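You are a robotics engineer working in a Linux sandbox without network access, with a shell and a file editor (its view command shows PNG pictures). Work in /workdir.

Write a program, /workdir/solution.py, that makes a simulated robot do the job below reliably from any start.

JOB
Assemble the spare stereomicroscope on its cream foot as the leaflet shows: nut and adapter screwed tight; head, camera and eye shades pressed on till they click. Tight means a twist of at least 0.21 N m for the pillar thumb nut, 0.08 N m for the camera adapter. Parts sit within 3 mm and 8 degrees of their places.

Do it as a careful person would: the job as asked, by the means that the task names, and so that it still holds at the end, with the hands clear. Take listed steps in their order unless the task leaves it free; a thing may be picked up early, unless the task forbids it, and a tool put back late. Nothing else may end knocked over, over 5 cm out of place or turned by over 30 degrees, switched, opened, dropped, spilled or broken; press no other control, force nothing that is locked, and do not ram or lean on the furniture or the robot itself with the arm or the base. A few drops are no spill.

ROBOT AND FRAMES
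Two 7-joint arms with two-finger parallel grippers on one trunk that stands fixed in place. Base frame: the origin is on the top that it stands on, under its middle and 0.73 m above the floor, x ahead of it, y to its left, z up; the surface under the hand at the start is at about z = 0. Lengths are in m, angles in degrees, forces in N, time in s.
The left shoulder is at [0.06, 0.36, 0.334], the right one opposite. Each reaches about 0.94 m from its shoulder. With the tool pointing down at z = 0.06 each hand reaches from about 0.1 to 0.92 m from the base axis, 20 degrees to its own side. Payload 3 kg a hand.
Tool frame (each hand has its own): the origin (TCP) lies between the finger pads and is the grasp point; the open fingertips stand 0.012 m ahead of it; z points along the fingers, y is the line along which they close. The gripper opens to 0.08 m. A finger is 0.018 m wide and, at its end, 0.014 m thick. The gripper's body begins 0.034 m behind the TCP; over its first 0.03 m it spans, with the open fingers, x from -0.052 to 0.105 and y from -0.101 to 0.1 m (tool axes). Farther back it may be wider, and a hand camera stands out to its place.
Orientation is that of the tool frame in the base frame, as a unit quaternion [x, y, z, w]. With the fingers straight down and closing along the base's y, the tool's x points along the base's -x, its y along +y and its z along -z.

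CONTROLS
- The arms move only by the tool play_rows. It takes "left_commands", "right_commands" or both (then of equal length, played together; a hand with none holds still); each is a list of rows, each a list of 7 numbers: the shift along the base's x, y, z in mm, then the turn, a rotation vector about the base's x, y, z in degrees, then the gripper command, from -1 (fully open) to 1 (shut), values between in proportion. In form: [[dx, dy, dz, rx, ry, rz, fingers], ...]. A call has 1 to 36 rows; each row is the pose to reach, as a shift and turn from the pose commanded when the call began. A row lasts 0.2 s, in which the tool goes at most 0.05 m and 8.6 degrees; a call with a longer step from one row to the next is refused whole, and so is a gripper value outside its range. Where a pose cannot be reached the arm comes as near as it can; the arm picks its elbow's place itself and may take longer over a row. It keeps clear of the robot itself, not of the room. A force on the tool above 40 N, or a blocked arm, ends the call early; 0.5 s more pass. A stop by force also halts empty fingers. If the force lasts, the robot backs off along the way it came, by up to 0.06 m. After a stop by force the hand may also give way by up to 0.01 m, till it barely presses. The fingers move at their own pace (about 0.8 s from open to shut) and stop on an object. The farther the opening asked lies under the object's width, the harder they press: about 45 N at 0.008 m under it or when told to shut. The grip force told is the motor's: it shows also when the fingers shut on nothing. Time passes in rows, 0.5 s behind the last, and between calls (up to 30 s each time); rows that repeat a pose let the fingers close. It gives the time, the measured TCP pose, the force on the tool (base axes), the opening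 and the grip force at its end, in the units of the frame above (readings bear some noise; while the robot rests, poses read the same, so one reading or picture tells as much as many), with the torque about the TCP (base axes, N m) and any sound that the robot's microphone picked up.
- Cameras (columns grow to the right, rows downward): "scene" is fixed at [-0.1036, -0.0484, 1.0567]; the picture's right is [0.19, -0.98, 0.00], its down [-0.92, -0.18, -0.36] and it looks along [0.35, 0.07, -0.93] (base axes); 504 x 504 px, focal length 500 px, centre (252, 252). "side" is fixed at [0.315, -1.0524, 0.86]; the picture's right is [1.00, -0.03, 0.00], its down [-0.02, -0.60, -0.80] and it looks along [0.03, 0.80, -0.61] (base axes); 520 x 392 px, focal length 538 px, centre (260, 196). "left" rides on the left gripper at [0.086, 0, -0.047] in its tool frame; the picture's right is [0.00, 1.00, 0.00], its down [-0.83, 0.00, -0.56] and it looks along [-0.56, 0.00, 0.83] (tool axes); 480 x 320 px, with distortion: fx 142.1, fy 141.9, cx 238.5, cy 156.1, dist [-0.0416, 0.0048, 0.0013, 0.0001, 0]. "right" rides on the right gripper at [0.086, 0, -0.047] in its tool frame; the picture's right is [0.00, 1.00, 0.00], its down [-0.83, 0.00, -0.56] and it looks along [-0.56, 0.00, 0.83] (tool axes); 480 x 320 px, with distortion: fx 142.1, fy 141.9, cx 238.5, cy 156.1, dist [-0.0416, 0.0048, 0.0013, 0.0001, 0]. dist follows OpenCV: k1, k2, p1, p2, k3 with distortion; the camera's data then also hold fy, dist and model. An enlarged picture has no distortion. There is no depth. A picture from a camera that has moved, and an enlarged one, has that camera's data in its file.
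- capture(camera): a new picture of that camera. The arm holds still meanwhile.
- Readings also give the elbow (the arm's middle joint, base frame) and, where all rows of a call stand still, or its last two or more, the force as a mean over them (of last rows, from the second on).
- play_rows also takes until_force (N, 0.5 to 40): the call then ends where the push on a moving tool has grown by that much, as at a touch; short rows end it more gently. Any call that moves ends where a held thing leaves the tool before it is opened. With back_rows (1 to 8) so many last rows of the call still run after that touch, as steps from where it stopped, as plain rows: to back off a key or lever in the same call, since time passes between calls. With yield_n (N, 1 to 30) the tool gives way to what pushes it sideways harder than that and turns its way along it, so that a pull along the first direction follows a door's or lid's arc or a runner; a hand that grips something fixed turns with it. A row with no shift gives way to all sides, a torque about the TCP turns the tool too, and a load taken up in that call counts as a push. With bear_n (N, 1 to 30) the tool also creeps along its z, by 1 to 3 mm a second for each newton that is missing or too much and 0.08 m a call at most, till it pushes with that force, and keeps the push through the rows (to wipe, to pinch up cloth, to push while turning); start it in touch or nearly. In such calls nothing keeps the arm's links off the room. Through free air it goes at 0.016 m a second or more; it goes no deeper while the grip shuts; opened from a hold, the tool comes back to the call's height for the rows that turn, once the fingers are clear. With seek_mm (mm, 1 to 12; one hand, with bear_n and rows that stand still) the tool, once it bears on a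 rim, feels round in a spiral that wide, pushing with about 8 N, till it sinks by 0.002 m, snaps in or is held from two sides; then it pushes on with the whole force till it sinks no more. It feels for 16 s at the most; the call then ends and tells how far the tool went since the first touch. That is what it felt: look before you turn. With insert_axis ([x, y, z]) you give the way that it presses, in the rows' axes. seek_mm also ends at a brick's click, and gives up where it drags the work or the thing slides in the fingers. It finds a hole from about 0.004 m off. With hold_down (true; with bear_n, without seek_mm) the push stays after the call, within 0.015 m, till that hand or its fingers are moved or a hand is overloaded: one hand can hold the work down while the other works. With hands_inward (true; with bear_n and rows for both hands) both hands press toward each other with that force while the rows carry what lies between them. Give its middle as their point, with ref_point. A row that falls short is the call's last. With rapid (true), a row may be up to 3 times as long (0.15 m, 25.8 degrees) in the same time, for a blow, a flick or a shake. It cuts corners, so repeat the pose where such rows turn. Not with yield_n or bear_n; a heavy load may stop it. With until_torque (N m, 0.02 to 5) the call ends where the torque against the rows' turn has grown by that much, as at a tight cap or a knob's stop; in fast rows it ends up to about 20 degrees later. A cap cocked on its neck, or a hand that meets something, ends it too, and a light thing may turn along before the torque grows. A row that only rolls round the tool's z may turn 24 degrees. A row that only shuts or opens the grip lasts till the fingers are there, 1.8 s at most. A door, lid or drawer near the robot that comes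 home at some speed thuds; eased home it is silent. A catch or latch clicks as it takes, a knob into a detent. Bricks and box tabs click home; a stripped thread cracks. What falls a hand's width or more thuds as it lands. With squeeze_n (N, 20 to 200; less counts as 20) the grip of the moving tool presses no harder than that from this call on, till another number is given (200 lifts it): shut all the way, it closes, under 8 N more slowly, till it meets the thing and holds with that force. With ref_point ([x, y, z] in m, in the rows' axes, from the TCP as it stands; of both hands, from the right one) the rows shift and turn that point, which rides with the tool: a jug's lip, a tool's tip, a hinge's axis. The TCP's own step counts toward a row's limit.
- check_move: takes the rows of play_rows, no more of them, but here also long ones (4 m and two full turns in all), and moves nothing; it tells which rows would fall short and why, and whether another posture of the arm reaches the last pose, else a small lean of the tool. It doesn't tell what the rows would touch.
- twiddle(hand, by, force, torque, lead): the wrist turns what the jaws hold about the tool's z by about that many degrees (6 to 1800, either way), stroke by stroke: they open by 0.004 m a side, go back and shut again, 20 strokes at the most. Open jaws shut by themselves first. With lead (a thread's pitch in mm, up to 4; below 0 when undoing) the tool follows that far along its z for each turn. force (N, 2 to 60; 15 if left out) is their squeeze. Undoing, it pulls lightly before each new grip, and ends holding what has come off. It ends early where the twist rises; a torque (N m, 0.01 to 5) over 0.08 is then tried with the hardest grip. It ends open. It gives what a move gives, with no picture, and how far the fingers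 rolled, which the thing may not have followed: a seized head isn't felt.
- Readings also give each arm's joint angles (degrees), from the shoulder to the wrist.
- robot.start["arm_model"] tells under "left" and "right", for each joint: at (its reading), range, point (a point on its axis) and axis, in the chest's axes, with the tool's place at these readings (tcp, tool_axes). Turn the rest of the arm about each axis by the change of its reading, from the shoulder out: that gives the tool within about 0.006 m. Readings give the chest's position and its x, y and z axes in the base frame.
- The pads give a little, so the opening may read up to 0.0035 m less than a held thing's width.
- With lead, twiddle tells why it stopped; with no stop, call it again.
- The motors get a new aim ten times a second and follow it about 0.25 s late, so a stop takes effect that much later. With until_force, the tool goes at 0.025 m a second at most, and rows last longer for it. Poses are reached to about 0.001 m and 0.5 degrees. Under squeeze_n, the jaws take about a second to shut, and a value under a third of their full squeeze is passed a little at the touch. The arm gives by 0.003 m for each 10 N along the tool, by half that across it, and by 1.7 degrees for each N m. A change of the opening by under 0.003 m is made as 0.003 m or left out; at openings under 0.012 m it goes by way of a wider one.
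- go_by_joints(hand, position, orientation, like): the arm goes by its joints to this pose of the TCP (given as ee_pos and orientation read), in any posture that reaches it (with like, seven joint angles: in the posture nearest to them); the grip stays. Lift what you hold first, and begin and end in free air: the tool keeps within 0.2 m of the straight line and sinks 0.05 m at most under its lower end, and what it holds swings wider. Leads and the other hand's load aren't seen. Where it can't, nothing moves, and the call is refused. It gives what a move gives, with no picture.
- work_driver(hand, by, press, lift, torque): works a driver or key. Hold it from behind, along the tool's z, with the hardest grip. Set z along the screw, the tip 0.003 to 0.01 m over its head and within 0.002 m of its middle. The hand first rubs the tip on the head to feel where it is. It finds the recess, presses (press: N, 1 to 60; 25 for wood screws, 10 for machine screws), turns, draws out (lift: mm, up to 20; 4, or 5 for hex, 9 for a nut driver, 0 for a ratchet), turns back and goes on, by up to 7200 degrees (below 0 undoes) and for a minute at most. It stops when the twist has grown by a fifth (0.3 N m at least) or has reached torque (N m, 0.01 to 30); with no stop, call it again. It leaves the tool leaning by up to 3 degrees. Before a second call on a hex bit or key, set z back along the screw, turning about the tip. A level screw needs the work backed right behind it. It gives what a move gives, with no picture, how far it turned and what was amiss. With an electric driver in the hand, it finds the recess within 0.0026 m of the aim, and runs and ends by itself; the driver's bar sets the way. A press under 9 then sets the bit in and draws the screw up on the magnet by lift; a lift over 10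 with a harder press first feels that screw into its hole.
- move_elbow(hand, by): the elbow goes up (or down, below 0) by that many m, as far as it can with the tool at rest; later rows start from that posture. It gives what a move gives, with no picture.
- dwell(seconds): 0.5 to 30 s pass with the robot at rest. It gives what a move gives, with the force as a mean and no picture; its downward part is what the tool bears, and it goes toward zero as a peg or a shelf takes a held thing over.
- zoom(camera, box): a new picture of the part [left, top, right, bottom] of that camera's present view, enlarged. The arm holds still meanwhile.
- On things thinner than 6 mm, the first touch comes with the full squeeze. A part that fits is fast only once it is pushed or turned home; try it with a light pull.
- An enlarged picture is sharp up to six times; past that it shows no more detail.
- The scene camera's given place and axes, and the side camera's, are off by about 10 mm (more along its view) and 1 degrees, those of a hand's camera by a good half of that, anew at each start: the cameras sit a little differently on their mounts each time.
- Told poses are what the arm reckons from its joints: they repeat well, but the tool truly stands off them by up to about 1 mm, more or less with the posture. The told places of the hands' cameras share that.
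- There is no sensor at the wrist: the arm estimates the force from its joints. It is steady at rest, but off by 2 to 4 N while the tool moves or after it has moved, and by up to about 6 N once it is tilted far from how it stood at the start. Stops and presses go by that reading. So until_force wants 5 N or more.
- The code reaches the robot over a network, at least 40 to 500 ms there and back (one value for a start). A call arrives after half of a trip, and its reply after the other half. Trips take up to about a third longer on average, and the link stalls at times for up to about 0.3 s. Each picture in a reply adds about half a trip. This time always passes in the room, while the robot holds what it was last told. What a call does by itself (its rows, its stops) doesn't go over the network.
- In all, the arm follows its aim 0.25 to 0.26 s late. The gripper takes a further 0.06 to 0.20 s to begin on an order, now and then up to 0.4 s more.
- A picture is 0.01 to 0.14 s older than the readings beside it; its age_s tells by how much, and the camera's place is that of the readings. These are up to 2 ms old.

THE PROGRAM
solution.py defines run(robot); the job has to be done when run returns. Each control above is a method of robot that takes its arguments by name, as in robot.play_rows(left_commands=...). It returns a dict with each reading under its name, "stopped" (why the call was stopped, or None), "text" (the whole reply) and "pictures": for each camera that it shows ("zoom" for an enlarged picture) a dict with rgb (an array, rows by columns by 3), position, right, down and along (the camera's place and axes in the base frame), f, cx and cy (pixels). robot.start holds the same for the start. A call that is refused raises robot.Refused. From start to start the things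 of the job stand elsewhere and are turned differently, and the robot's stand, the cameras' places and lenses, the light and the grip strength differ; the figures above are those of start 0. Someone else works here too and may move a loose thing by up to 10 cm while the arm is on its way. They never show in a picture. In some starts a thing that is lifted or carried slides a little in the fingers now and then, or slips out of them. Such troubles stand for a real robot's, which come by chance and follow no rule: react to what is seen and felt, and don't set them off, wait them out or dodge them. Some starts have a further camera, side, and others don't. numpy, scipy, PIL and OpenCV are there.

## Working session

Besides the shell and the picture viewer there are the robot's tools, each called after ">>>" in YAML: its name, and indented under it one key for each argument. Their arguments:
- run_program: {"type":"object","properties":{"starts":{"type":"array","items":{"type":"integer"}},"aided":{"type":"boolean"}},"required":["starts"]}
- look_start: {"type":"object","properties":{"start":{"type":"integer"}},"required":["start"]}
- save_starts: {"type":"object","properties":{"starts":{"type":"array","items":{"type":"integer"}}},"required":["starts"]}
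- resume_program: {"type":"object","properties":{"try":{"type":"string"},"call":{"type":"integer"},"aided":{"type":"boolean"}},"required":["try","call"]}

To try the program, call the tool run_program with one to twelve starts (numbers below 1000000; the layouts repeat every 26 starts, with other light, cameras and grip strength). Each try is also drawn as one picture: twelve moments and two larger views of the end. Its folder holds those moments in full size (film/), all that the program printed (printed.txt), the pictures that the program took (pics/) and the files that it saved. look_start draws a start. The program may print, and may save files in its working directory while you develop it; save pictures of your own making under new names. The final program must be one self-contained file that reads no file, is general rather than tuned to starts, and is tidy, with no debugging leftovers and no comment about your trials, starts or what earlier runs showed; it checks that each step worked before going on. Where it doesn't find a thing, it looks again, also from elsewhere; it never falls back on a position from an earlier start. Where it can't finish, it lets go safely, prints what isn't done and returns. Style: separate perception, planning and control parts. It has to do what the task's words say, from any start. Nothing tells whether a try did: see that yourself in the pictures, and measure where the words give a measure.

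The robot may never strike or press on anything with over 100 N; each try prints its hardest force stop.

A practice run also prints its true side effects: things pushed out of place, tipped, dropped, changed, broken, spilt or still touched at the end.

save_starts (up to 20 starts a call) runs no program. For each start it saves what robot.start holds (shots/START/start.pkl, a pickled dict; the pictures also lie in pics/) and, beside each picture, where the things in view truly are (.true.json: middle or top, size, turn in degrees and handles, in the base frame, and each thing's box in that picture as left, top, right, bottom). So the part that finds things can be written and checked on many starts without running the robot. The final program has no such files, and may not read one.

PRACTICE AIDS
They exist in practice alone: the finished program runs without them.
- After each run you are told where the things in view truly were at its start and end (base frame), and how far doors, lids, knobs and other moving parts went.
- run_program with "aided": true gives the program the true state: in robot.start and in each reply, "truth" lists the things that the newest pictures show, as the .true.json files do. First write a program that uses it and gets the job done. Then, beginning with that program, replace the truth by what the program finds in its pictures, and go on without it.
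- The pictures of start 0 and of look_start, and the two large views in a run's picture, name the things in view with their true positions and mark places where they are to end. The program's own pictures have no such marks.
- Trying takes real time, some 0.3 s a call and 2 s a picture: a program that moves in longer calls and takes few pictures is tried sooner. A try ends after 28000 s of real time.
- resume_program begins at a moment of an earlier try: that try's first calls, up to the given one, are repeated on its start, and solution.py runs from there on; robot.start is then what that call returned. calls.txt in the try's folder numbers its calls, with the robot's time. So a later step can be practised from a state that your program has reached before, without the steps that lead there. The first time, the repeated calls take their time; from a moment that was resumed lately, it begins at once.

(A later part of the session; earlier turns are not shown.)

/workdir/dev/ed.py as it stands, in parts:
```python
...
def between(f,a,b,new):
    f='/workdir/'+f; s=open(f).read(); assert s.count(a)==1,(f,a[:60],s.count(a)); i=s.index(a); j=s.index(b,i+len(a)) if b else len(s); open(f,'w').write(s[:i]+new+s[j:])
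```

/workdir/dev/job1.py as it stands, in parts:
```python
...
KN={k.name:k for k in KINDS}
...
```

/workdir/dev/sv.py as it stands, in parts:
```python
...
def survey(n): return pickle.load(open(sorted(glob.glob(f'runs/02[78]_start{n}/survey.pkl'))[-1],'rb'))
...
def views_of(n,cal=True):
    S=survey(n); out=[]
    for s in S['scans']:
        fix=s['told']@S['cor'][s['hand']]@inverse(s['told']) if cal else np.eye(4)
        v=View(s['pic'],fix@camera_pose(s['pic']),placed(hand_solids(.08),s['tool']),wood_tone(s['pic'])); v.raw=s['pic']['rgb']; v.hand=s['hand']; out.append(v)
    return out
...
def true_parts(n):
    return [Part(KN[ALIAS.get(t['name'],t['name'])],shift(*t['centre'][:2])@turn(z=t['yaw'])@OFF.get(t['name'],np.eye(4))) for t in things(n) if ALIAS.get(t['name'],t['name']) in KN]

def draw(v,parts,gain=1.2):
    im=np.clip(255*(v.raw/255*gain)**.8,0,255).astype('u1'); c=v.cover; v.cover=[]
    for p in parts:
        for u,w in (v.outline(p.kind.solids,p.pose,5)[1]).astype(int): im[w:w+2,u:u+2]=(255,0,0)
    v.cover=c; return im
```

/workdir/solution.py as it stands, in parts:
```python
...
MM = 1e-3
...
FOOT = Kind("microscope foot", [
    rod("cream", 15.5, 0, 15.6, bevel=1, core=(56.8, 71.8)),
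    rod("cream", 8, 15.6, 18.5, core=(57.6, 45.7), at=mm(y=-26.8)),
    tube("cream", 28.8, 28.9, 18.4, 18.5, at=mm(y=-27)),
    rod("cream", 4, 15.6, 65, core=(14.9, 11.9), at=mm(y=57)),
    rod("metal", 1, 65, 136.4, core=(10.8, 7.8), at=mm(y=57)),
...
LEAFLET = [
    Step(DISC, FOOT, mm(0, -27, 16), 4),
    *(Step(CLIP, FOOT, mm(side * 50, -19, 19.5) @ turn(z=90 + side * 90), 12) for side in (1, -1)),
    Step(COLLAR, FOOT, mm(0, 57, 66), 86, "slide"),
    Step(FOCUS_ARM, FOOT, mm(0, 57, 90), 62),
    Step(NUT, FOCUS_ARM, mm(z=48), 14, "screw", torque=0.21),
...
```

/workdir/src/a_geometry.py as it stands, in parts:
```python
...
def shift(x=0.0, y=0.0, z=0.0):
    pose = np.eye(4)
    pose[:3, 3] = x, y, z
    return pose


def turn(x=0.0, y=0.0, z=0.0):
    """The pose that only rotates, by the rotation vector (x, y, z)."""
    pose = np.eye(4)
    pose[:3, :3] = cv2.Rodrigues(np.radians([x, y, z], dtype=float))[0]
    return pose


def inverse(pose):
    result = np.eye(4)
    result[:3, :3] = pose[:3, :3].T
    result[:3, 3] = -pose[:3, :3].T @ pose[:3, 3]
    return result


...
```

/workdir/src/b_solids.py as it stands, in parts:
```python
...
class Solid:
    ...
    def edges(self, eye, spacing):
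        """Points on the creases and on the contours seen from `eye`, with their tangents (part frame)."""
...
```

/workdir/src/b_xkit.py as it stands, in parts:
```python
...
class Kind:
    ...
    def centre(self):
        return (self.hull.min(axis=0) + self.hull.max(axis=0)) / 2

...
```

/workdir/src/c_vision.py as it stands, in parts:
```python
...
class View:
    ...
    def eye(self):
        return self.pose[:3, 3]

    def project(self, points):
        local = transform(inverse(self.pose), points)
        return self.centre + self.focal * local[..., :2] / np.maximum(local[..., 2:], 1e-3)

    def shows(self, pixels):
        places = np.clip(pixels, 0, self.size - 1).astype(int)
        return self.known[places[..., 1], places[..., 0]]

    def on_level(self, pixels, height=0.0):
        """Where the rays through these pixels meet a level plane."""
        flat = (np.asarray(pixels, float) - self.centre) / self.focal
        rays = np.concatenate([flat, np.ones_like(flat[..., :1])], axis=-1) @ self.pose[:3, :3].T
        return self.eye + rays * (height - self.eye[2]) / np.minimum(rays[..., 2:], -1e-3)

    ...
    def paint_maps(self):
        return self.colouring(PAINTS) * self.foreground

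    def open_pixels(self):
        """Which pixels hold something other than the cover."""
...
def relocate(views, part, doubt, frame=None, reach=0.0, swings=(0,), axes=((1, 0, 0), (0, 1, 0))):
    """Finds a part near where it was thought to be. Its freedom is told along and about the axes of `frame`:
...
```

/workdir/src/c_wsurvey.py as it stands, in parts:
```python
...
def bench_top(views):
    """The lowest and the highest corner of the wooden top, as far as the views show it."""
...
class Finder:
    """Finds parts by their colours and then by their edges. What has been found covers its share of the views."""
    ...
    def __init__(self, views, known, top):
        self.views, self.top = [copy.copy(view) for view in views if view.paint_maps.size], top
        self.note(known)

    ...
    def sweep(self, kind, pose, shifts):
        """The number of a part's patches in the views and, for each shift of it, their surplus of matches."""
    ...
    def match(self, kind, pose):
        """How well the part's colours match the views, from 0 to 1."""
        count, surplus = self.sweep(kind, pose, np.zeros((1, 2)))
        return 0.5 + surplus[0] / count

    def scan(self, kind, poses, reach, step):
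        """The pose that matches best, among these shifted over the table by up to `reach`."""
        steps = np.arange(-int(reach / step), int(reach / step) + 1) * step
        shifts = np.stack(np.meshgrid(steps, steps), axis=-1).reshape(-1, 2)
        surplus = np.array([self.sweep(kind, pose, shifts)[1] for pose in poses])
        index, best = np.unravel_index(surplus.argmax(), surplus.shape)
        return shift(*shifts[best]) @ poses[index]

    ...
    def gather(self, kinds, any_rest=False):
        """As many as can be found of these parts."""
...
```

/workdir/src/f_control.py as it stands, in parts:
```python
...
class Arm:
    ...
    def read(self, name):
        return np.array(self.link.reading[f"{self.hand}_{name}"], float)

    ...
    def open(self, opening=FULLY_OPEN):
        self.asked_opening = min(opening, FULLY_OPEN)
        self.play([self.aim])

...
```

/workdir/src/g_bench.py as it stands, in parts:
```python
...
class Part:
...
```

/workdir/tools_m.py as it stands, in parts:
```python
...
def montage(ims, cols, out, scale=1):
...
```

```bash
cd /workdir && cat dev/job1.py dev/exp_survey.py dev/sv.py dev/t_find.py dev/find_all.sh dev/t_easel.py dev/ed.py dev/t.py dev/show.py dev/mock.py
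```

```text
import pickle,time,base64,zlib
np.set_printoptions(suppress=True,linewidth=220,precision=2)
def tw(T): t=twist_between(np.eye(4),T); return np.append(t[:3]/MM,np.degrees(t[3:])).round(1)
KINDS=[FOOT,DISC,CLIP,COLLAR,FOCUS_ARM,NUT,WHEEL,LIGHT,OBJECTIVE,ZOOM_RING,HEAD,ADAPTER,CAMERA,EYEPIECE,SHADE]
KN={k.name:k for k in KINDS}
LOG=[]
def keep(tag,view,items):
    LOG.append(dict(tag=tag,rgb=view.raw,f=view.focal,cx=view.centre[0],cy=view.centre[1],pose=view.pose.copy(),items=[(p.kind.name,p.pose.copy()) for p in items],extra=getattr(view,'extra',None)))
_vi=View.__init__
def _init(s,picture,pose,cover=()): _vi(s,picture,pose,cover); s.raw=picture['rgb']
View.__init__=_init
NC=[0]; _call=Link.call
def call(s,name,**kw):
    NC[0]+=1; r=_call(s,name,**kw)
    std=('head pan, tilt','arm_model','stopped','text','t','pictures','truth','halt')
    ex={k:v for k,v in r.items() if k not in std and not any(k.endswith(e) for e in('ee_pos','orientation','wrist_force','wrist_torque','width','gripper_force','joint angles','elbow','chest position','chest axes',"tool's z of",'of its own','mean force'))}
    ex={k:v for k,v in ex.items() if not k.startswith('stopped in')}
    if (ex or r.get('stopped')) and name!='move_elbow': print('      #',NC[0],name,(r.get('stopped') or '')[:90],ex)
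    return r
Link.call=call
class Job:
    def __init__(s,robot):
        s.link=Link(robot); s.bench=Bench(); s.mover=Mover(s.link,s.bench); s.arms=s.mover.arms; s.cameras={h:HandCamera(a) for h,a in s.arms.items()}
    def dump(s):
        return dict(fitted=[(p.kind.name,p.pose) for p in s.bench.fitted],loose=[(p.kind.name,p.pose) for p in s.bench.loose],cams={h:(c.correction,[c.mount@inverse(c.correction)]*20) for h,c in s.cameras.items()},
           aims={h:(a.aim,a.asked_opening) for h,a in s.arms.items()},call=NC[0])
    def restore(s,d):
        s.bench.fitted=[Part(KN[n],p) for n,p in d['fitted']]; s.bench.loose=[Part(KN[n],p) for n,p in d['loose']]
        for h in HANDS: s.cameras[h].correction,s.cameras[h].told_mounts=d['cams'][h]; s.arms[h].aim,s.arms[h].asked_opening=d['aims'][h]
        NC[0]=d['call']; f,l=s.bench.fitted,s.bench.loose; start0(s); s.bench.fitted,s.bench.loose=f,l
    def calibrate(s,hand):
        cam,foot,views=s.cameras[hand],s.bench.foot,[]
        for bearing,slant,lean,dist in ((0,25,0,.28),(-70,45,5,.27),(-140,25,0,.28),(180,40,15,.25),(140,25,0,.22),(70,45,5,.27)):
            if not s.mover.visit(hand,[cam.aimed(foot.centre-(0,0,.03),d,bearing+b,slant,lean) for d in (dist,dist+.05) for b in (0,-20,20)]): print('no view',bearing); continue
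            v=cam.look(foot.centre-(0,0,.02),.12); first=not views
            poses=[shift(*v.pose[:3,2]*d*MM)@foot.pose@turn(z=a) for d in ((-18,-9,0,9,18) if first else (-6,0,6)) for a in ((-4,-2,0,2,4) if first else (0,))]
            v.foot=search(v,FOOT.solids,poses,.025).pose; views.append(v); cam.calibrate(views,foot)
        fits,miss=cam.calibrate(views,foot)
        for v in views: keep('cal',v,[foot])
        print(hand,tw(cam.correction),foot.pose[:2,3]*1000,heading(foot.pose),np.array([f.support for f in fits]),miss)
    def cover(s,hand,without):
        load=s.mover.loads[hand]; c=[x for p in s.bench.parts(without) if np.linalg.norm(p.centre-without.centre)<.2 for x in p.solids]
        if load and load.part is not without: c+=placed(load.part.kind.solids,s.arms[hand].pose@load.in_tool)
        return c
    def pick(s,T,part):
        hand,grip=T.hand,T.grip; arm,cam=s.arms[hand],s.cameras[hand]
        arm.asked_opening=min(grip.width+T.pick.dock.gape,.08)
        s.mover.travel(hand,T.pick.posture)
        v1=cam.look(part.centre,part.kind.radius+.02,s.cover(hand,part))
        f=relocate([v1],part,(5,5,.3,.1,.1,5),reach=.015,swings=(0,) if not part.kind.period and part.pose[2,2]>.9 else range(-12,13,4))
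        print('  look1',tw(inverse(part.pose)@f.pose),round(f.support,2)); part.pose=f.pose; keep('pick1',v1,[part])
        tool=lambda: table_dock(part).poses[T.pick.choice]@grip.tool
        over=transform(part.pose,part.kind.hull)[:,2].max()-tool()[2,3]+.028
        arm.move(along(tool(),UP,over))
        v2=cam.look(part.centre,part.kind.radius+.008,s.cover(hand,part))
        f=relocate([v1,v2],part,(3,3,.5,.2,.2,3))
        print('  look2',tw(inverse(part.pose)@f.pose),round(f.support,2),'lag',tw(inverse(arm.aim)@arm.pose)); part.pose=f.pose; keep('pick2',v2,[part])
        arm.move(arm.steered(along(tool(),UP,over-.008)))
        print('  lag',tw(inverse(along(tool(),UP,over-.008))@arm.pose))
        r=arm.feel(tool(),8,.005)
        print('  down',bool(r['halt']),tw(inverse(tool())@arm.pose),arm.force)
        if r['halt']: raise Trouble('touched')
        before=arm.pose
        arm.close(60)
        print('  closed',arm.opening,grip.width,arm.read('gripper_force'),tw(inverse(before)@arm.pose),arm.force)
        in_tool=inverse(before)@table_dock(part).poses[T.pick.choice]
        s.bench.loose.remove(part); s.mover.loads[hand]=Load(part,grip,in_tool)
        arm.move(along(arm.aim,UP,.1))
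        s.in_hand(hand,cam.look(transform(arm.pose@in_tool,part.kind.centre),part.kind.radius+.01),False)
    def in_hand(s,hand,view,take=True):
        load,cam=s.mover.loads[hand],s.cameras[hand]; tool=cam.tool_in(view); part=load.part; part.pose=tool@load.in_tool
        cover=view.cover; view.cover=placed(hand_solids(s.arms[hand].opening),tool)
        loose=relocate([view],part,(3,1,3,1,6,1),tool); tight=relocate([view],part,(.5,.7,.5,.3,.7,.3),tool); view.cover=cover
        print('  in hand loose',tw(inverse(tool)@loose.pose@inverse(load.in_tool)),round(loose.support,2),'tight',tw(inverse(tool)@tight.pose@inverse(load.in_tool)),round(tight.support,2))
        if take: load.in_tool=inverse(tool)@tight.pose
        view.extra=(hand,tool,s.arms[hand].opening); keep('hand',view,[part])
    def bring(s,T,step):
        hand=T.hand; arm,cam,load=s.arms[hand],s.cameras[hand],s.mover.loads[hand]; parent=s.bench.parent(step)
        s.mover.travel(hand,T.place.posture)
        seat=lambda: seat_dock(step,parent).poses[T.place.choice]
        s.tool=tool=lambda h: seat()@mm(z=h)@inverse(load.in_tool)
        s.left=lambda: tw(inverse(seat())@arm.pose@load.in_tool)
        v1=cam.look(parent.centre,parent.kind.radius+.01,s.cover(hand,parent))
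        f=relocate([v1],parent,(3,3,1,.3,.3,2),parent.pose,reach=.006,swings=(-3,0,3) if parent.kind.period else (0,))
        print('  parent1',tw(inverse(parent.pose)@f.pose),round(f.support,2)); parent.pose=f.pose; keep('par1',v1,[parent])
        arm.move(tool(step.entry+16))
        mouth=transform(seat(),(0,0,step.entry*MM-.01)); top=transform(arm.pose@load.in_tool,load.part.kind.centre)
        v2=cam.look((mouth+top)/2,load.part.kind.radius+.02,s.cover(hand,parent)); s.in_hand(hand,v2)
        f=relocate([v1,v2],parent,(2,2,1,.3,.3,2),parent.pose)
        print('  parent2',tw(inverse(parent.pose)@f.pose),round(f.support,2)); parent.pose=f.pose; keep('par2',v2,[parent])
        for h in (9,4): arm.move(arm.steered(tool(step.entry+h))); print('  at',h,s.left(),arm.force)
    def leave(s,T,step):
        hand=T.hand; arm,cam,load=s.arms[hand],s.cameras[hand],s.mover.loads[hand]; part=load.part; parent=s.bench.parent(step)
        part.pose=parent.pose@step.seat; way=T.place.dock.way
        arm.open(load.grip.width+T.place.dock.gape); print('  opened',s.left(),arm.force)
        s.mover.loads[hand]=None; s.bench.fitted.append(part)
        arm.move(along(arm.aim,way,.03),step=.01); arm.asked_opening=.08; arm.move(along(arm.aim,way,.04+max(0,(step.entry-50)*MM)))
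        s.check(hand,step,part)
    def check(s,hand,step,part):
        cam=s.cameras[hand]; parent=s.bench.parent(step)
        v=cam.look(part.centre,part.kind.radius+.025,s.cover(hand,part))
        f=relocate([v],part,(2,2,3,1,1,4),part.pose,reach=.006,axes=((0,1,0),(0,0,1)) if False else ((1,0,0),(0,1,0)))
        print('  CHECK',tw(inverse(part.pose)@f.pose),round(f.support,2)); keep('check',v,s.bench.fitted)
    def plan(s,step):
        best=None; t=time.time()
        for part in [p for p in s.bench.loose if p.kind is step.kind]:
            T=best_transfer(s.mover.planners(part),step.kind,table_dock(part),seat_dock(step,s.bench.parent(step)),.027 if step.action=='slide' else 0)
            if T and (best is None or T.cost<best[0].cost): best=T,part
        T=best[0]; print(step.kind.name,T.hand,'grip',tw(T.grip.tool@FINGERS_DOWN),'cost',round(T.grip.cost,1),round(T.pick.cost,1),round(T.place.cost,1),T.pick.posture.round(),T.place.posture.round(),round(time.time()-t,1),'s')
        return best
def start0(j):
    j.bench.room+=[box((-1,.04+.41+.19,0),(1.5,2,2)),box((.485+.24,-2,0),(2,2,2)),box((0,-.22,-.2),(.3,.22,0.003),shift(.50,.05)@turn(z=-5)@turn(y=-55))]
    P=lambda k,x,y,a=0,o=np.eye(4): Part(k,mm(x,y)@turn(z=a)@o)
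    j.bench.fitted=[P(FOOT,371,78,-73)]
    j.bench.loose=[P(DISC,323,276),P(CLIP,454,213,159,mm(-13.5)),P(CLIP,402,358,-118,mm(-13.5)),P(COLLAR,403,270,-174),P(FOCUS_ARM,448,479,-96,mm(y=47.4)),P(WHEEL,335,396),P(WHEEL,258,377),P(LIGHT,198,-97),P(OBJECTIVE,211,-288),
      P(ZOOM_RING,323,-235),P(EYEPIECE,196,0),P(EYEPIECE,431,-185),P(NUT,227,194),P(HEAD,295,-129,-80,mm(y=7.2)),P(ADAPTER,120,-105,119,mm(z=14.2)@turn(y=-90)@mm(z=-20.5)),P(CAMERA,407,-371),P(SHADE,451,-121),P(SHADE,557,-221)]
def finish(states):
    pickle.dump(LOG,open('log.pkl','wb')); pickle.dump(states,open('states.pkl','wb'))
def goto(j,hand,poses):
    pl=j.mover.planner(hand,other_parked=False); opts=[]
    for pose in poses:
        opts+=[(pl.strain(q[None])+np.abs(q-j.arms[hand].posture).max()/200,q) for q in pl.natural_postures(pose)]
    for c,q in sorted(opts,key=lambda o:o[0])[:6]:
        if c<9 and Router(pl,j.arms[hand].posture,q,j.mover.balls(hand)).path(): j.mover.route(hand,q); return True
    print('no way',hand,len(opts)); return False
def inspect(j,hand):
    """shows the held part's underside to the other hand's camera"""
    load=j.mover.loads[hand]; o=other_hand(hand); sg=1 if hand=='left' else -1
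    goto(j,hand,[shift(.45,0,.40)@turn(x=-sg*75)@turn(z=a)@inverse(load.in_tool) for a in range(0,360,20)])
    P=j.arms[hand].pose@load.in_tool; cam=j.cameras[o]
    for t in (0,30):
        goto(j,o,[P@turn(z=a)@turn(x=t)@shift(z=-.17)@inverse(cam.mount) for a in range(0,360,15)])
        v=cam.look(P[:3,3],load.part.kind.radius); v.extra=('under',); keep('under',v,[Part(load.part.kind,P)])
    j.mover.park(o)
def tr(robot,*names):
    NC[0]+=1; r=robot.capture(camera='scene'); print('   truth',[(t['name'][:12],t['centre'],t['yaw'],t['size']) for t in r['truth'] if any(n in t['name'] for n in names)])
def peek(j,T,step,tag='in'):
    arm=j.arms[T.hand]; load=j.mover.loads[T.hand]; P=arm.pose@load.in_tool
    v=j.cameras[T.hand].look(transform(P,load.part.kind.centre),load.part.kind.radius+.02); v.extra=(T.hand,j.cameras[T.hand].tool_in(v),arm.opening); keep(tag,v,[Part(load.part.kind,P),j.bench.parent(step)])
def insert(j,T,step):
    arm=j.arms[T.hand]
    r=arm.feel(j.tool(-4),7,.002); print('  felt',bool(r['halt']),j.left(),arm.force)
    if j.left()[2]>2.5:
        r=arm.play([arm.aim]*2,bear_n=8,seek_mm=3,insert_axis=list(-T.place.dock.way)); print('  sought',j.left(),arm.force)

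def nominal(j,x,y,a,head=0):
    n=len(j.bench.fitted); j.bench.fitted=[Part(FOOT,mm(x,y)@turn(z=a))]
    for st in LEAFLET[:n-1]: j.bench.fitted.append(Part(st.kind,j.bench.parent(st).pose@st.seat@turn(z=head*(st.kind is HEAD))))
def regrip(j,step,part,height):
    ADG=grips(28.5,(height,))[0]
    dock=Dock([part.pose@t for t in part.kind.turns()],part.pose[:3,2],.06,.012); best=None
    for h,pl in j.mover.planners(part).items():
        a=best_approach(pl,ADG,dock)
        if a and (best is None or a.cost<best[1].cost): best=h,a
    h,a=best; arm,cam=j.arms[h],j.cameras[h]; arm.asked_opening=.0405; j.mover.travel(h,a.posture)
    v=cam.look(part.centre,part.kind.radius+.02,j.cover(h,part)); f=relocate([v],part,(2,2,1,1,1,1),reach=.004)
    print('  regrip look',h,tw(inverse(part.pose)@f.pose),round(f.support,2)); part.pose=f.pose; keep('regrip',v,[part])
    tool=part.pose@part.kind.turns()[a.choice]@ADG.tool
    arm.move(along(tool,dock.way,.035)); arm.move(arm.steered(along(tool,dock.way,.025))); arm.move(arm.steered(tool),step=.01); return h,tool
def press(j,T,step,robot,forces=(10,14,18,24,30)):
    arm=j.arms[T.hand]
    r=arm.feel(j.tool(-6),6,.002); print('  felt',bool(r['halt']),j.left(),arm.force); peek(j,T,step)
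    for F in forces:
        if r.get('heard'): break
        r=arm.feel(j.tool(-12),F,.002); print('  felt',F,bool(r['halt']),j.left(),arm.force); tr(robot,'head')
    peek(j,T,step)
MOVES=[]; _play=Arm.play
def play(s,path,**o):
    a,q=s.aim,s.posture; r=_play(s,path,**o); MOVES.append((s.hand,a,np.array(path),q,s.posture,bool(r['halt']),s.pose)); return r
Arm.play=play
STATIONS=[("left",(.34,.42,.55),-13,(0,0),(.85,.85)),("left",(.26,.14,.55),-16,(-.08,-.25),(.70,.60)),("right",(.26,-.12,.55),-16,(-.08,-.55),(.70,.3)),("right",(.36,-.36,.55),-13,(0,-.62),(.85,.1))]
def run(robot):
    j=Job(robot); out=dict(scans=[],wide=[]); base=robot_stand()
    for a in j.arms.values(): a.move(shift(-.04,0,.14)@a.aim)
    ext=np.max([a.pose[:2,3] for a in j.arms.values()],axis=0); j.bench.room=base+[box((.15,-1,0),(1,1,.3)),box((-1,max(.57,ext[1]+.13),0),(1,1,2)),box((max(.7,ext[0]+.08),-1,0),(1,1,2))]
    for hand,eye,lean,low,high in STATIONS:
        cam=j.cameras[hand]
        ok=j.mover.visit(hand,[cam.aimed(np.array(eye),0,b,0,lean) for b in (0,)]); 
        tiles=cam.scan(low,high); print(hand,ok,j.arms[hand].posture.round(),len(tiles))
        out['scans'].append(dict(hand=hand,pic=stitched(tiles,low,high),told=camera_pose(tiles[0]),tool=j.arms[hand].pose,q={h:a.posture for h,a in j.arms.items()}))
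        if False: out['wide'].append(dict(hand=hand,pic=cam.zoom(cam.box_round(np.array([.58,.03,.1]),.3))))
    r=robot.capture(camera='scene'); out['scene']=r['pictures']['scene']
    ft=[t for t in r['truth']+robot.start['truth'] if t['name']=='microscope foot'][0]
    j.bench.fitted=[Part(FOOT,shift(*ft['centre'][:2])@turn(z=ft['yaw']))]
    j.bench.room=base+[box((0,-1,0),(1,1,.08)),box((-1,.57,0),(1,1,2)),box((.7,-1,0),(1,1,2)),box((0,-.5,-.2),(.3,.5,0.003),shift(.46,.05)@turn(y=-55))]
    try:
        for h in ('right','left'): j.calibrate(h)
    finally:
        out['cor']={h:c.correction for h,c in j.cameras.items()}; out['foot']=j.bench.foot.pose; out['moves']=MOVES; pickle.dump(out,open('survey.pkl','wb')); finish({})
exec(open('/workdir/dev/show.py').read().split("if __name__")[0])
import json,time
def survey(n): return pickle.load(open(sorted(glob.glob(f'runs/02[78]_start{n}/survey.pkl'))[-1],'rb'))
def things(n):
    seen={}
    for f in glob.glob(f'/workdir/shots/{n}/pics/*.true.json'):
        for t in json.load(open(f))['things']: seen[(t['name'],tuple(t['centre']))]=t
    return list(seen.values())
def views_of(n,cal=True):
    S=survey(n); out=[]
    for s in S['scans']:
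        fix=s['told']@S['cor'][s['hand']]@inverse(s['told']) if cal else np.eye(4)
        v=View(s['pic'],fix@camera_pose(s['pic']),placed(hand_solids(.08),s['tool']),wood_tone(s['pic'])); v.raw=s['pic']['rgb']; v.hand=s['hand']; out.append(v)
    return out
OFF={'stage clip':mm(-13.5),'focus arm':mm(y=47.4),'binocular head':mm(y=7.2),'camera adapter':mm(z=14.2)@turn(y=-90)@mm(z=-20.5)}
ALIAS={'blue focus wheel':'focus wheel','yellow-banded light ring':'light ring','ribbed zoom ring':'zoom ring'}
def true_parts(n):
    return [Part(KN[ALIAS.get(t['name'],t['name'])],shift(*t['centre'][:2])@turn(z=t['yaw'])@OFF.get(t['name'],np.eye(4))) for t in things(n) if ALIAS.get(t['name'],t['name']) in KN]

def draw(v,parts,gain=1.2):
    im=np.clip(255*(v.raw/255*gain)**.8,0,255).astype('u1'); c=v.cover; v.cover=[]
    for p in parts:
        for u,w in (v.outline(p.kind.solids,p.pose,5)[1]).astype(int): im[w:w+2,u:u+2]=(255,0,0)
    v.cover=c; return im
exec(open('/workdir/dev/sv.py').read())
ims=[]
for n in map(int,sys.argv[1:]):
    t=time.time(); V=views_of(n,False); top=bench_top(V); F=Finder(V,[Part(STAND,np.eye(4))],top)
    m,e0=F.locate(EASEL,np.eye(4),(.52,.05),.25,np.arange(-24,25,6))
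    foot=[p for v in V[1:3] for p in Finder([v],[Part(STAND,np.eye(4)),Part(EASEL,e0)],top).gather([FOOT])]; t1=time.time()
    V=views_of(n); F=Finder(V,[Part(STAND,np.eye(4)),Part(FOOT,survey(n)['foot'])],top); m,e=F.locate(EASEL,np.eye(4),e0[:2,3],.05,heading(e0)+np.arange(-8,9,4)); easel=Part(EASEL,e); F.note([easel])
    P=F.gather([s.kind for s in LEAFLET]); T=true_parts(n); bad=[]
    for q in T:
        if q.kind is FOOT: continue
        c=[p for p in P if p.kind is q.kind]; p=min(c,key=lambda p:np.linalg.norm(p.centre-q.centre),default=None)
        d=np.linalg.norm(p.centre-q.centre)*1000 if p else 999
        a=(abs(wrap(heading(inverse(q.pose)@p.pose),q.kind.period)) if q.kind.period else angle_between(p.pose[:3,2],q.pose[:3,2])) if p else 0
        if d>3 or a>5: bad.append((q.kind.name,round(d),round(a)))
    others=[m for m,c in F.candidates if not any(c.overlaps(p) and c.kind is p.kind for p in P)]
    rival=max([(round(float(m/p.merit),2),c.kind.name,p.kind.name) for m,c in F.candidates for p in P if c.kind is not p.kind and c.overlaps(p)])
    print(n,'easel',round(m,2),tw(inverse(e)@e0)[[0,1,5]],'foot',[(round(float(f.merit),2),tw(inverse(survey(n)['foot'])@f.pose)[[0,1,5]].tolist()) for f in foot],len(P),'min',min((round(float(p.merit),2),p.kind.name) for p in P),'false',round(max(others),2),rival,bad,round(t1-t,1),round(time.time()-t1,1))
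    ims+=[draw(v,[easel]+P) for v in V]
montage(ims[:8],4,'m.png',.55)
cd /workdir; export OMP_NUM_THREADS=1 OPENBLAS_NUM_THREADS=1; (python3 dev/t_find.py 0 1 2 3 4 5 6 > /tmp/a.txt 2>&1 &  python3 dev/t_find.py 7 8 9 10 11 12 > /tmp/b.txt 2>&1; wait); cat /tmp/a.txt /tmp/b.txt | cut -c1-260
exec(open('/workdir/dev/sv.py').read())
ims=[]
for n in map(int,sys.argv[1:]):
    V=views_of(n); top=bench_top(V); F=Finder(V,[Part(STAND,np.eye(4))],top)
    m,e=F.locate(EASEL,np.eye(4),(.52,.05),.25,np.arange(-24,25,8)); easel=Part(EASEL,e)
    f=refine(V,EASEL.solids[:1],e,(20,20,.1,.1,3,5),reaches=(12,10,8,6,4,3,2,2)); g=refine(V,EASEL.solids[1:],e,(20,20,.1,.1,.1,5),reaches=(12,10,8,6,4,3,2,2))
    print(n,round(m,2),(e[:2,3]*1000).round(),round(heading(e),1),tw(inverse(e)@f.pose),round(f.support,2),tw(inverse(e)@g.pose),round(g.support,2))
    for v in V[::3]:
        c=v.project(transform(e,(.08,np.sign(v.eye[1])*.2,0))).astype(int); im=np.pad(draw(v,[easel]),((200,200),(200,200),(0,0))); ims.append(im[c[1]+50:c[1]+350,c[0]+50:c[0]+350])
montage(ims[:8],4,'m.png',1.5)
def sub(f,a,b):
    f='/workdir/'+f; s=open(f).read(); assert s.count(a)==1,(f,a[:60],s.count(a)); open(f,'w').write(s.replace(a,b))
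def between(f,a,b,new):
    f='/workdir/'+f; s=open(f).read(); assert s.count(a)==1,(f,a[:60],s.count(a)); i=s.index(a); j=s.index(b,i+len(a)) if b else len(s); open(f,'w').write(s[:i]+new+s[j:])
exec(open('/workdir/dev/show.py').read().split("if __name__")[0])
import time
class R:
    def __init__(s,i): s.start=pickle.load(open(f'/workdir/shots/{i}/start.pkl','rb'))
r=R(0); link=Link(r); b=Bench(); m=Mover(link,b)
b.room+=[box((.15,-1,0),(1,1,.3)),box((-1,.57,0),(1,1,2)),box((.7,-1,0),(1,1,2))]
h='left'; k=m.arms[h].kinematics; cam=HandCamera(m.arms[h]); pl=m.planner(h)
q0=np.array([ 13.,  -8.,   6., 119.,   1.,  69.,  18.])
T=cam.aimed(np.array((.47,.32,.5)),0,180,0,-8); q=pl.natural_postures(T)[0]; print(q,pl.strain(q[None]),pl.hand_clearance(T,m.balls(h)))
R_=Router(pl,q0,q,m.balls(h)); t=time.time(); print(R_.path() is not None,time.time()-t, R_.hand_gaps,R_.arm_gaps)
print(R_.free(leg(q0,q)))
def trace(pl,q0,q):
    k=pl.kinematics; path=thinned(k.tool(np.vstack([q0,leg(q0,q)]))); p=q0[None]
    for i,T in enumerate(path):
        p,ok=k.track(p,T)
        if i%4==0 or i==len(path)-1: print(p[0].round(),ok,pl.arm_clearance(p).round(3))
trace(pl,q0,q)
h='right'; cam=HandCamera(m.arms[h]); pl=m.planner(h)
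q0=np.array([ 8.,  -12.,   5., 122.,   1.,  69.,  13.])
T=cam.aimed(np.array((.47,-.2,.5)),0,180,0,-8); print(pl.natural_postures(T)); trace(pl,q0,pl.natural_postures(T)[0])
import sys,os,pickle,glob; sys.path.insert(0,'/workdir'); os.chdir('/workdir')
from tools_m import montage, Image
for f in sorted(glob.glob('src/[a-i]_*.py')): exec(open(f).read())
np.set_printoptions(suppress=True,linewidth=220,precision=2)
KN={k.name:k for k in list(globals().values()) if isinstance(k,Kind)}
def tw(T): t=twist_between(np.eye(4),T); return np.append(t[:3]/MM,np.degrees(t[3:])).round(1)
def overlay(e,scale=1,gain=1.3,label=True):
    v=View(e,e['pose']); im=cv2.resize(np.clip(255*(e['rgb']/255*gain)**.75,0,255).astype('u1'),None,fx=scale,fy=scale,interpolation=cv2.INTER_CUBIC)
    parts=[Part(KN[n],p) for n,p in e['items']]
    for p in parts:
        v.cover=[s for o in parts if o is not p for s in o.solids]
        for u,w in (v.outline(p.kind.solids,p.pose,9)[1]*scale).astype(int): im[w:w+2,u:u+2]=(255,0,0)
    if label: cv2.putText(im,e['tag'],(4,14),0,.5,(255,255,0),1)
    return im
def load(run): return pickle.load(open(glob.glob(f'runs/{int(run):03d}_*')[0]+'/log.pkl','rb'))
if __name__=='__main__' and len(sys.argv)>2:
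    L=load(sys.argv[1]); tags=sys.argv[2].split(',')
    sel=[dict(e,tag=f"{i} {e['tag']}") for i,e in enumerate(L) if e['tag'] in tags or tags==['all'] or str(i) in tags]
    sel=eval('sel['+(sys.argv[3] if len(sys.argv)>3 else ':')+']'); cols=int(sys.argv[4]) if len(sys.argv)>4 else 4; sc=float(sys.argv[5]) if len(sys.argv)>5 else 1
    print(len(L),len(sel)); montage([overlay(e,sc) for e in sel[:24]],cols,'m.png')
import pickle,json,glob,sys,runpy,numpy as np,os
from scipy.spatial.transform import Rotation
G=runpy.run_path('/workdir/solution.py')
class Mock:
    class Refused(Exception): pass
    def __init__(s,i):
        s.start=pickle.load(open(f'/workdir/shots/{i}/start.pkl','rb')); seen={}
        for f in glob.glob(f'/workdir/shots/{i}/pics/*.true.json'):
            for t in json.load(open(f))['things']: seen[(t['name'],tuple(t['centre']))]=t
        order=[(t['name'],tuple(t['centre'])) for t in json.load(open(f'/workdir/shots/{i}/pics/000_scene.true.json'))['things']]
        s.start['truth']=[seen.pop(k) for k in order]+list(seen.values()); s.s=dict(s.start); s.k={h:G['Kinematics'](h,s.start) for h in('left','right')}; s.n=0
    def setq(s,h,q):
        T=s.k[h].tool(np.array(q)); s.s=dict(s.s); s.s[h+'_joint angles']=list(q); s.s[h+'_ee_pos']=list(T[:3,3]); s.s[h+'_orientation']=list(Rotation.from_matrix(T[:3,:3]).as_quat()); return s.s
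    def go_by_joints(s,hand,position,orientation,like): s.n+=1; return s.setq(hand,like)
    def play_rows(s,left_commands=None,right_commands=None,**kw):
        for h,rows in(('left',left_commands),('right',right_commands)):
            if rows:
                q=np.array(s.s[h+'_joint angles'])[None]; T0=s.k[h].tool(q[0])
                for r in rows:
                    T=G['turn'](*r[3:6])@T0; T[:3,3]=T0[:3,3]+np.array(r[:3])/1000; q,_=s.k[h].track(q,T)
                s.setq(h,q[0]); s.s[h+'_width']=.04*(1-rows[-1][6])
        return s.s
    def move_elbow(s,hand,by):
        q=np.array(s.s[hand+'_joint angles']); n=G['Planner'].natural_postures(type('o',(),{'kinematics':s.k[hand]}),s.k[hand].tool(q))
        return s.setq(hand,min(n,key=lambda p:abs(p[6]-q[6]))) if n else s.s
    def zoom(s,camera,box): return dict(s.s,pictures={'zoom':s.start['pictures'][camera]})
    def capture(s,camera): return dict(s.s,pictures={camera:s.start['pictures'][camera]})
    def __getattr__(s,n): return lambda **kw: s.s
os.makedirs('/tmp/mock',exist_ok=True); os.chdir('/tmp/mock')
m=Mock(int(sys.argv[1])); G['run'](m); print('joint moves',m.n)
```

```bash
cd /workdir && export OMP_NUM_THREADS=1 OPENBLAS_NUM_THREADS=1 && cat > /tmp/e.py <<'EOF'
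exec(open('/workdir/dev/ed.py').read())
f='src/c_wsurvey.py'
between(f,'    def __init__(self, views, known, top):','    def sweep(','''    def __init__(self, views, known, top):
        self.views = [copy.copy(view) for view in views if view.paint_maps.size]
        self.free = []
        for view in self.views:
            spots = view.on_level(np.indices(view.size).T)[..., :2]
            self.free.append(((spots > top[0]) & (spots < top[1])).all(axis=2))
        self.note(known)

    def note(self, parts):
        self.maps = []
        for view, free in zip(self.views, self.free):
            view.cover = view.cover + [solid for part in parts for solid in part.solids]
            free &= view.open_pixels()
            self.maps.append(np.pad(np.where(free, view.paint_maps - 0.5, 0), ((0, 0), (1, 1), (1, 1))))

''')
between(f,'    def locate(self, kind, rest','    def gather(','''    def sharpen(self, kind, rest, pose, step, turning):
        """Improves a rough pose by colours and then by edges. The merit is the product of match and support."""
        if self.match(kind, pose) < self.LEAST_MATCH - 0.05:
            return 0.0, pose
        while step > 2.5 * MM:
            step /= 2
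            swings = np.arange(-2, 3) * np.degrees(step / kind.radius) if turning else (0,)
            upright = pose @ inverse(rest)
            pose = self.scan(kind, [upright @ turn(z=angle) @ rest for angle in swings], 2.1 * step, step)
        if self.match(kind, pose) < self.LEAST_MATCH:
            return 0.0, pose
        fit = relocate(self.views, Part(kind, pose), (5, 5, 0.3, 0.1, 0.1, 5))
        return fit.support * self.match(kind, fit.pose), fit.pose

    def locate(self, kind, rest, spot, reach, turns=None):
        """The merit and the pose of the likeliest fit near a spot. Each quarter of a turn gets its own chance."""
        step = np.clip(kind.radius / 6, 4 * MM, 20 * MM)
        if turns is None:
            period = kind.period if abs(rest[2, 2]) > 0.99 else 360
            turns = np.arange(0, period or 1, np.degrees(2 * step / kind.radius))
        rough = [self.scan(kind, [shift(*spot) @ turn(z=angle) @ rest for angle in quarter], reach, step)
                 for quarter in np.array_split(turns, int(np.ptp(turns) // 90) + 1)]
        best = max(self.match(kind, pose) for pose in rough)
        return max((self.sharpen(kind, rest, pose, step, len(turns) > 1)
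                    for pose in rough if self.match(kind, pose) > best - 0.08), key=lambda fit: fit[0])

    def blobs(self):
        """The patches of foreground over the bench that nothing covers yet, those seen most steeply first."""
        found, square = [], np.ones((7, 7), np.uint8)
        for view, free in zip(self.views, self.free):
            mask = cv2.erode(np.uint8(free), square) * (view.foreground > 0.5)
            mask = cv2.morphologyEx(mask, cv2.MORPH_OPEN, square[:4, :4])
            count, labels, sizes, _ = cv2.connectedComponentsWithStats(mask)
            for label in 1 + np.flatnonzero(sizes[1:, cv2.CC_STAT_AREA] > 110):
                middle, radius = cv2.minEnclosingCircle(cv2.findNonZero(np.uint8(labels == label)))
                spot = view.on_level(middle, 0.02)[:2]
                if radius < 180:
                    found.append((np.linalg.norm(spot - view.eye[:2]), spot, radius * MM))
        return [(spot, radius) for _, spot, radius in sorted(found, key=lambda blob: blob[0])]

''')
EOF
python3 /tmp/e.py; bash dev/find_all.sh
```

```text
0 easel 0.44 [ 3.   1.1 -0.4] foot [(0.4, [3.1, 1.6, -0.1]), (0.7, [0.1, 0.3, 0.1])] 18 min (0.36, 'eye shade') false 0.37 (0.67, 'stage clip', 'camera adapter') [('camera adapter', 702, 165)] 3.9 17.4
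1 easel 0.54 [ 4.9 -2.3  0.2] foot [(0.66, [3.4, 3.9, 0.2]), (0.59, [0.8, 2.9, 0.0])] 18 min (0.36, 'eyepiece') false 0.29 (0.51, 'stage clip', 'camera adapter') [] 5.1 21.5
2 easel 0.59 [-2.6 17.6 -0.1] foot [(0.65, [2.3, -2.4, -0.1]), (0.32, [-18.0, 0.2, 0.5])] 17 min (0.28, 'eyepiece') false 0.26 (0.57, 'zoom ring', 'light ring') [('stop collar', 999, 0)] 4.5 27.1
3 easel 0.52 [ 7.6 -3.9  2.1] foot [(0.42, [5.5, 6.3, 0.4]), (0.64, [-1.2, 9.4, 0.5])] 18 min (0.41, 'eyepiece') false 0.38 (0.47, 'camera adapter', 'stop collar') [] 4.6 19.9
4 easel 0.45 [ 1.4 -4.6  0. ] foot [(0.62, [-2.3, -2.9, -0.6]), (0.52, [8.3, 0.7, -0.2])] 18 min (0.34, 'focus arm') false 0.35 (0.82, 'stage clip', 'camera adapter') [] 4.8 22.8
5 easel 0.53 [ 0.7 -2.   1.9] foot [(0.64, [-1.4, -2.6, -0.0]), (0.72, [1.3, 8.1, -0.3])] 18 min (0.31, 'stage clip') false 0.22 (0.55, 'pillar thumb nut', 'eyepiece') [] 4.5 21.4
6 easel 0.58 [-7.6 -7.3  3. ] foot [(0.56, [3.9, -2.2, -0.2]), (0.72, [-4.4, -2.6, 0.3])] 18 min (0.41, 'eyepiece') false 0.29 (0.6, 'stage clip', 'camera adapter') [] 4.6 15.3
7 easel 0.47 [ 5.1  9.5 -0.1] foot [(0.7, [-2.3, 3.5, 0.2]), (0.66, [-7.1, -1.1, 0.2])] 18 min (0.35, 'eyepiece') false 0.24 (0.58, 'stage clip', 'camera adapter') [('focus arm', 3, 0)] 4.6 21.0
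8 easel 0.4 [-4.  -8.7  0.9] foot [(0.46, [4.3, -4.0, -0.1]), (0.51, [-5.1, 7.3, 1.0])] 18 min (0.25, 'eyepiece') false 0.22 (0.7, 'pillar thumb nut', 'eyepiece') [] 4.9 21.3
9 easel 0.37 [ 0.2  0.7 -0.1] foot [(0.6, [-5.0, 2.9, 0.1]), (0.41, [4.1, -1.5, -1.0])] 18 min (0.24, 'stage clip') false 0.28 (0.74, 'pillar thumb nut', 'eyepiece') [('focus wheel', 3, 0)] 4.0 19.7
10 easel 0.4 [ 1.6 -0.2 -1.2] foot [(0.52, [6.2, 2.4, 0.1]), (0.44, [-3.6, 1.7, -0.5])] 18 min (0.39, 'eyepiece') false 0.34 (0.74, 'stage clip', 'camera adapter') [('camera adapter', 2, 5)] 4.2 22.8
11 easel 0.49 [-7.9 -5.  -0. ] foot [(0.68, [1.6, -5.2, -0.2]), (0.39, [-1.9, 1.1, -1.0])] 18 min (0.33, 'eyepiece') false 0.24 (0.56, 'pillar thumb nut', 'eyepiece') [] 4.1 19.3
12 easel 0.49 [-2.9 -4.6 -0. ] foot [(0.74, [2.8, -4.5, 0.1]), (0.62, [6.9, 5.1, 0.1])] 18 min (0.29, 'eyepiece') false 0.25 (0.56, 'stage clip', 'camera adapter') [('focus arm', 4, 0), ('focus wheel', 3, 0)] 4.4 21.9
```

```bash
cd /workdir && export OMP_NUM_THREADS=1 OPENBLAS_NUM_THREADS=1 && cat > dev/t_dbg.py <<'EOF'
exec(open('/workdir/dev/sv.py').read())
ims=[]
for n,kind in [(int(a.split(':')[0]),KN[a.split(':')[1]]) for a in sys.argv[1:]]:
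    V=views_of(n); top=bench_top(V); F=Finder(V,[Part(STAND,np.eye(4)),Part(FOOT,survey(n)['foot'])],top); m,e=F.locate(EASEL,np.eye(4),(.52,.05),.25,np.arange(-24,25,6)); F.note([Part(EASEL,e)])
    F0=Finder(F.views,[],top)
    P=F.gather([s.kind for s in LEAFLET]); T=[q for q in true_parts(n) if q.kind is kind]
    print(n,top,[(round(float(m),2),(c.centre*1000).round()) for m,c in F.candidates if c.kind is kind and m>0.1])
    for q in T+[p for p in P if p.kind is kind]:
        print('  ',(q.centre*1000).round(),F0.match(kind,q.pose),relocate(F0.views,q,(5,5,.3,.1,.1,5)).support,[(s*1000).round().tolist()+[round(r*1000)] for s,r in F0.blobs() if np.linalg.norm(s-q.centre[:2])<.06])
        for v in V:
            c=v.project(q.centre).astype(int)
            if v.shows(c): ims.append(np.pad(draw(v,[q]),((100,100),(100,100),(0,0)))[c[1]+20:c[1]+180,c[0]+20:c[0]+180])
montage(ims[:12],6,'m.png',1.7)
EOF
python3 dev/t_dbg.py "0:camera adapter" "2:stop collar" | cut -c1-300
```

```text
0 [[-0.06 -0.62]
 [ 0.73  0.64]] [(0.12, array([ 288., -121.,   14.])), (0.11, array([500., 482.,  14.])), (0.37, array([ 118., -106.,   14.])), (0.14, array([402., 268.,  14.])), (0.11, array([ 209., -295.,   14.])), (0.41, array([ -7., 585.,  14.]))]
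   [ 120. -105.   14.] 0.8006692175771676 0.4467921763305409 [[118.0, -105.0, 24], [118.0, -102.0, 24], [120.0, -108.0, 31]]
   [ -7. 585.  14.] 0.6296574255663477 0.6475633173229067 [[6.0, 581.0, 12]]
2 [[-0.05 -0.61]
 [ 0.73  0.74]] []
   [249. 297.  12.] 0.5600513318844412 0.7324053195147693 [[248.0, 294.0, 25], [247.0, 297.0, 23]]
```

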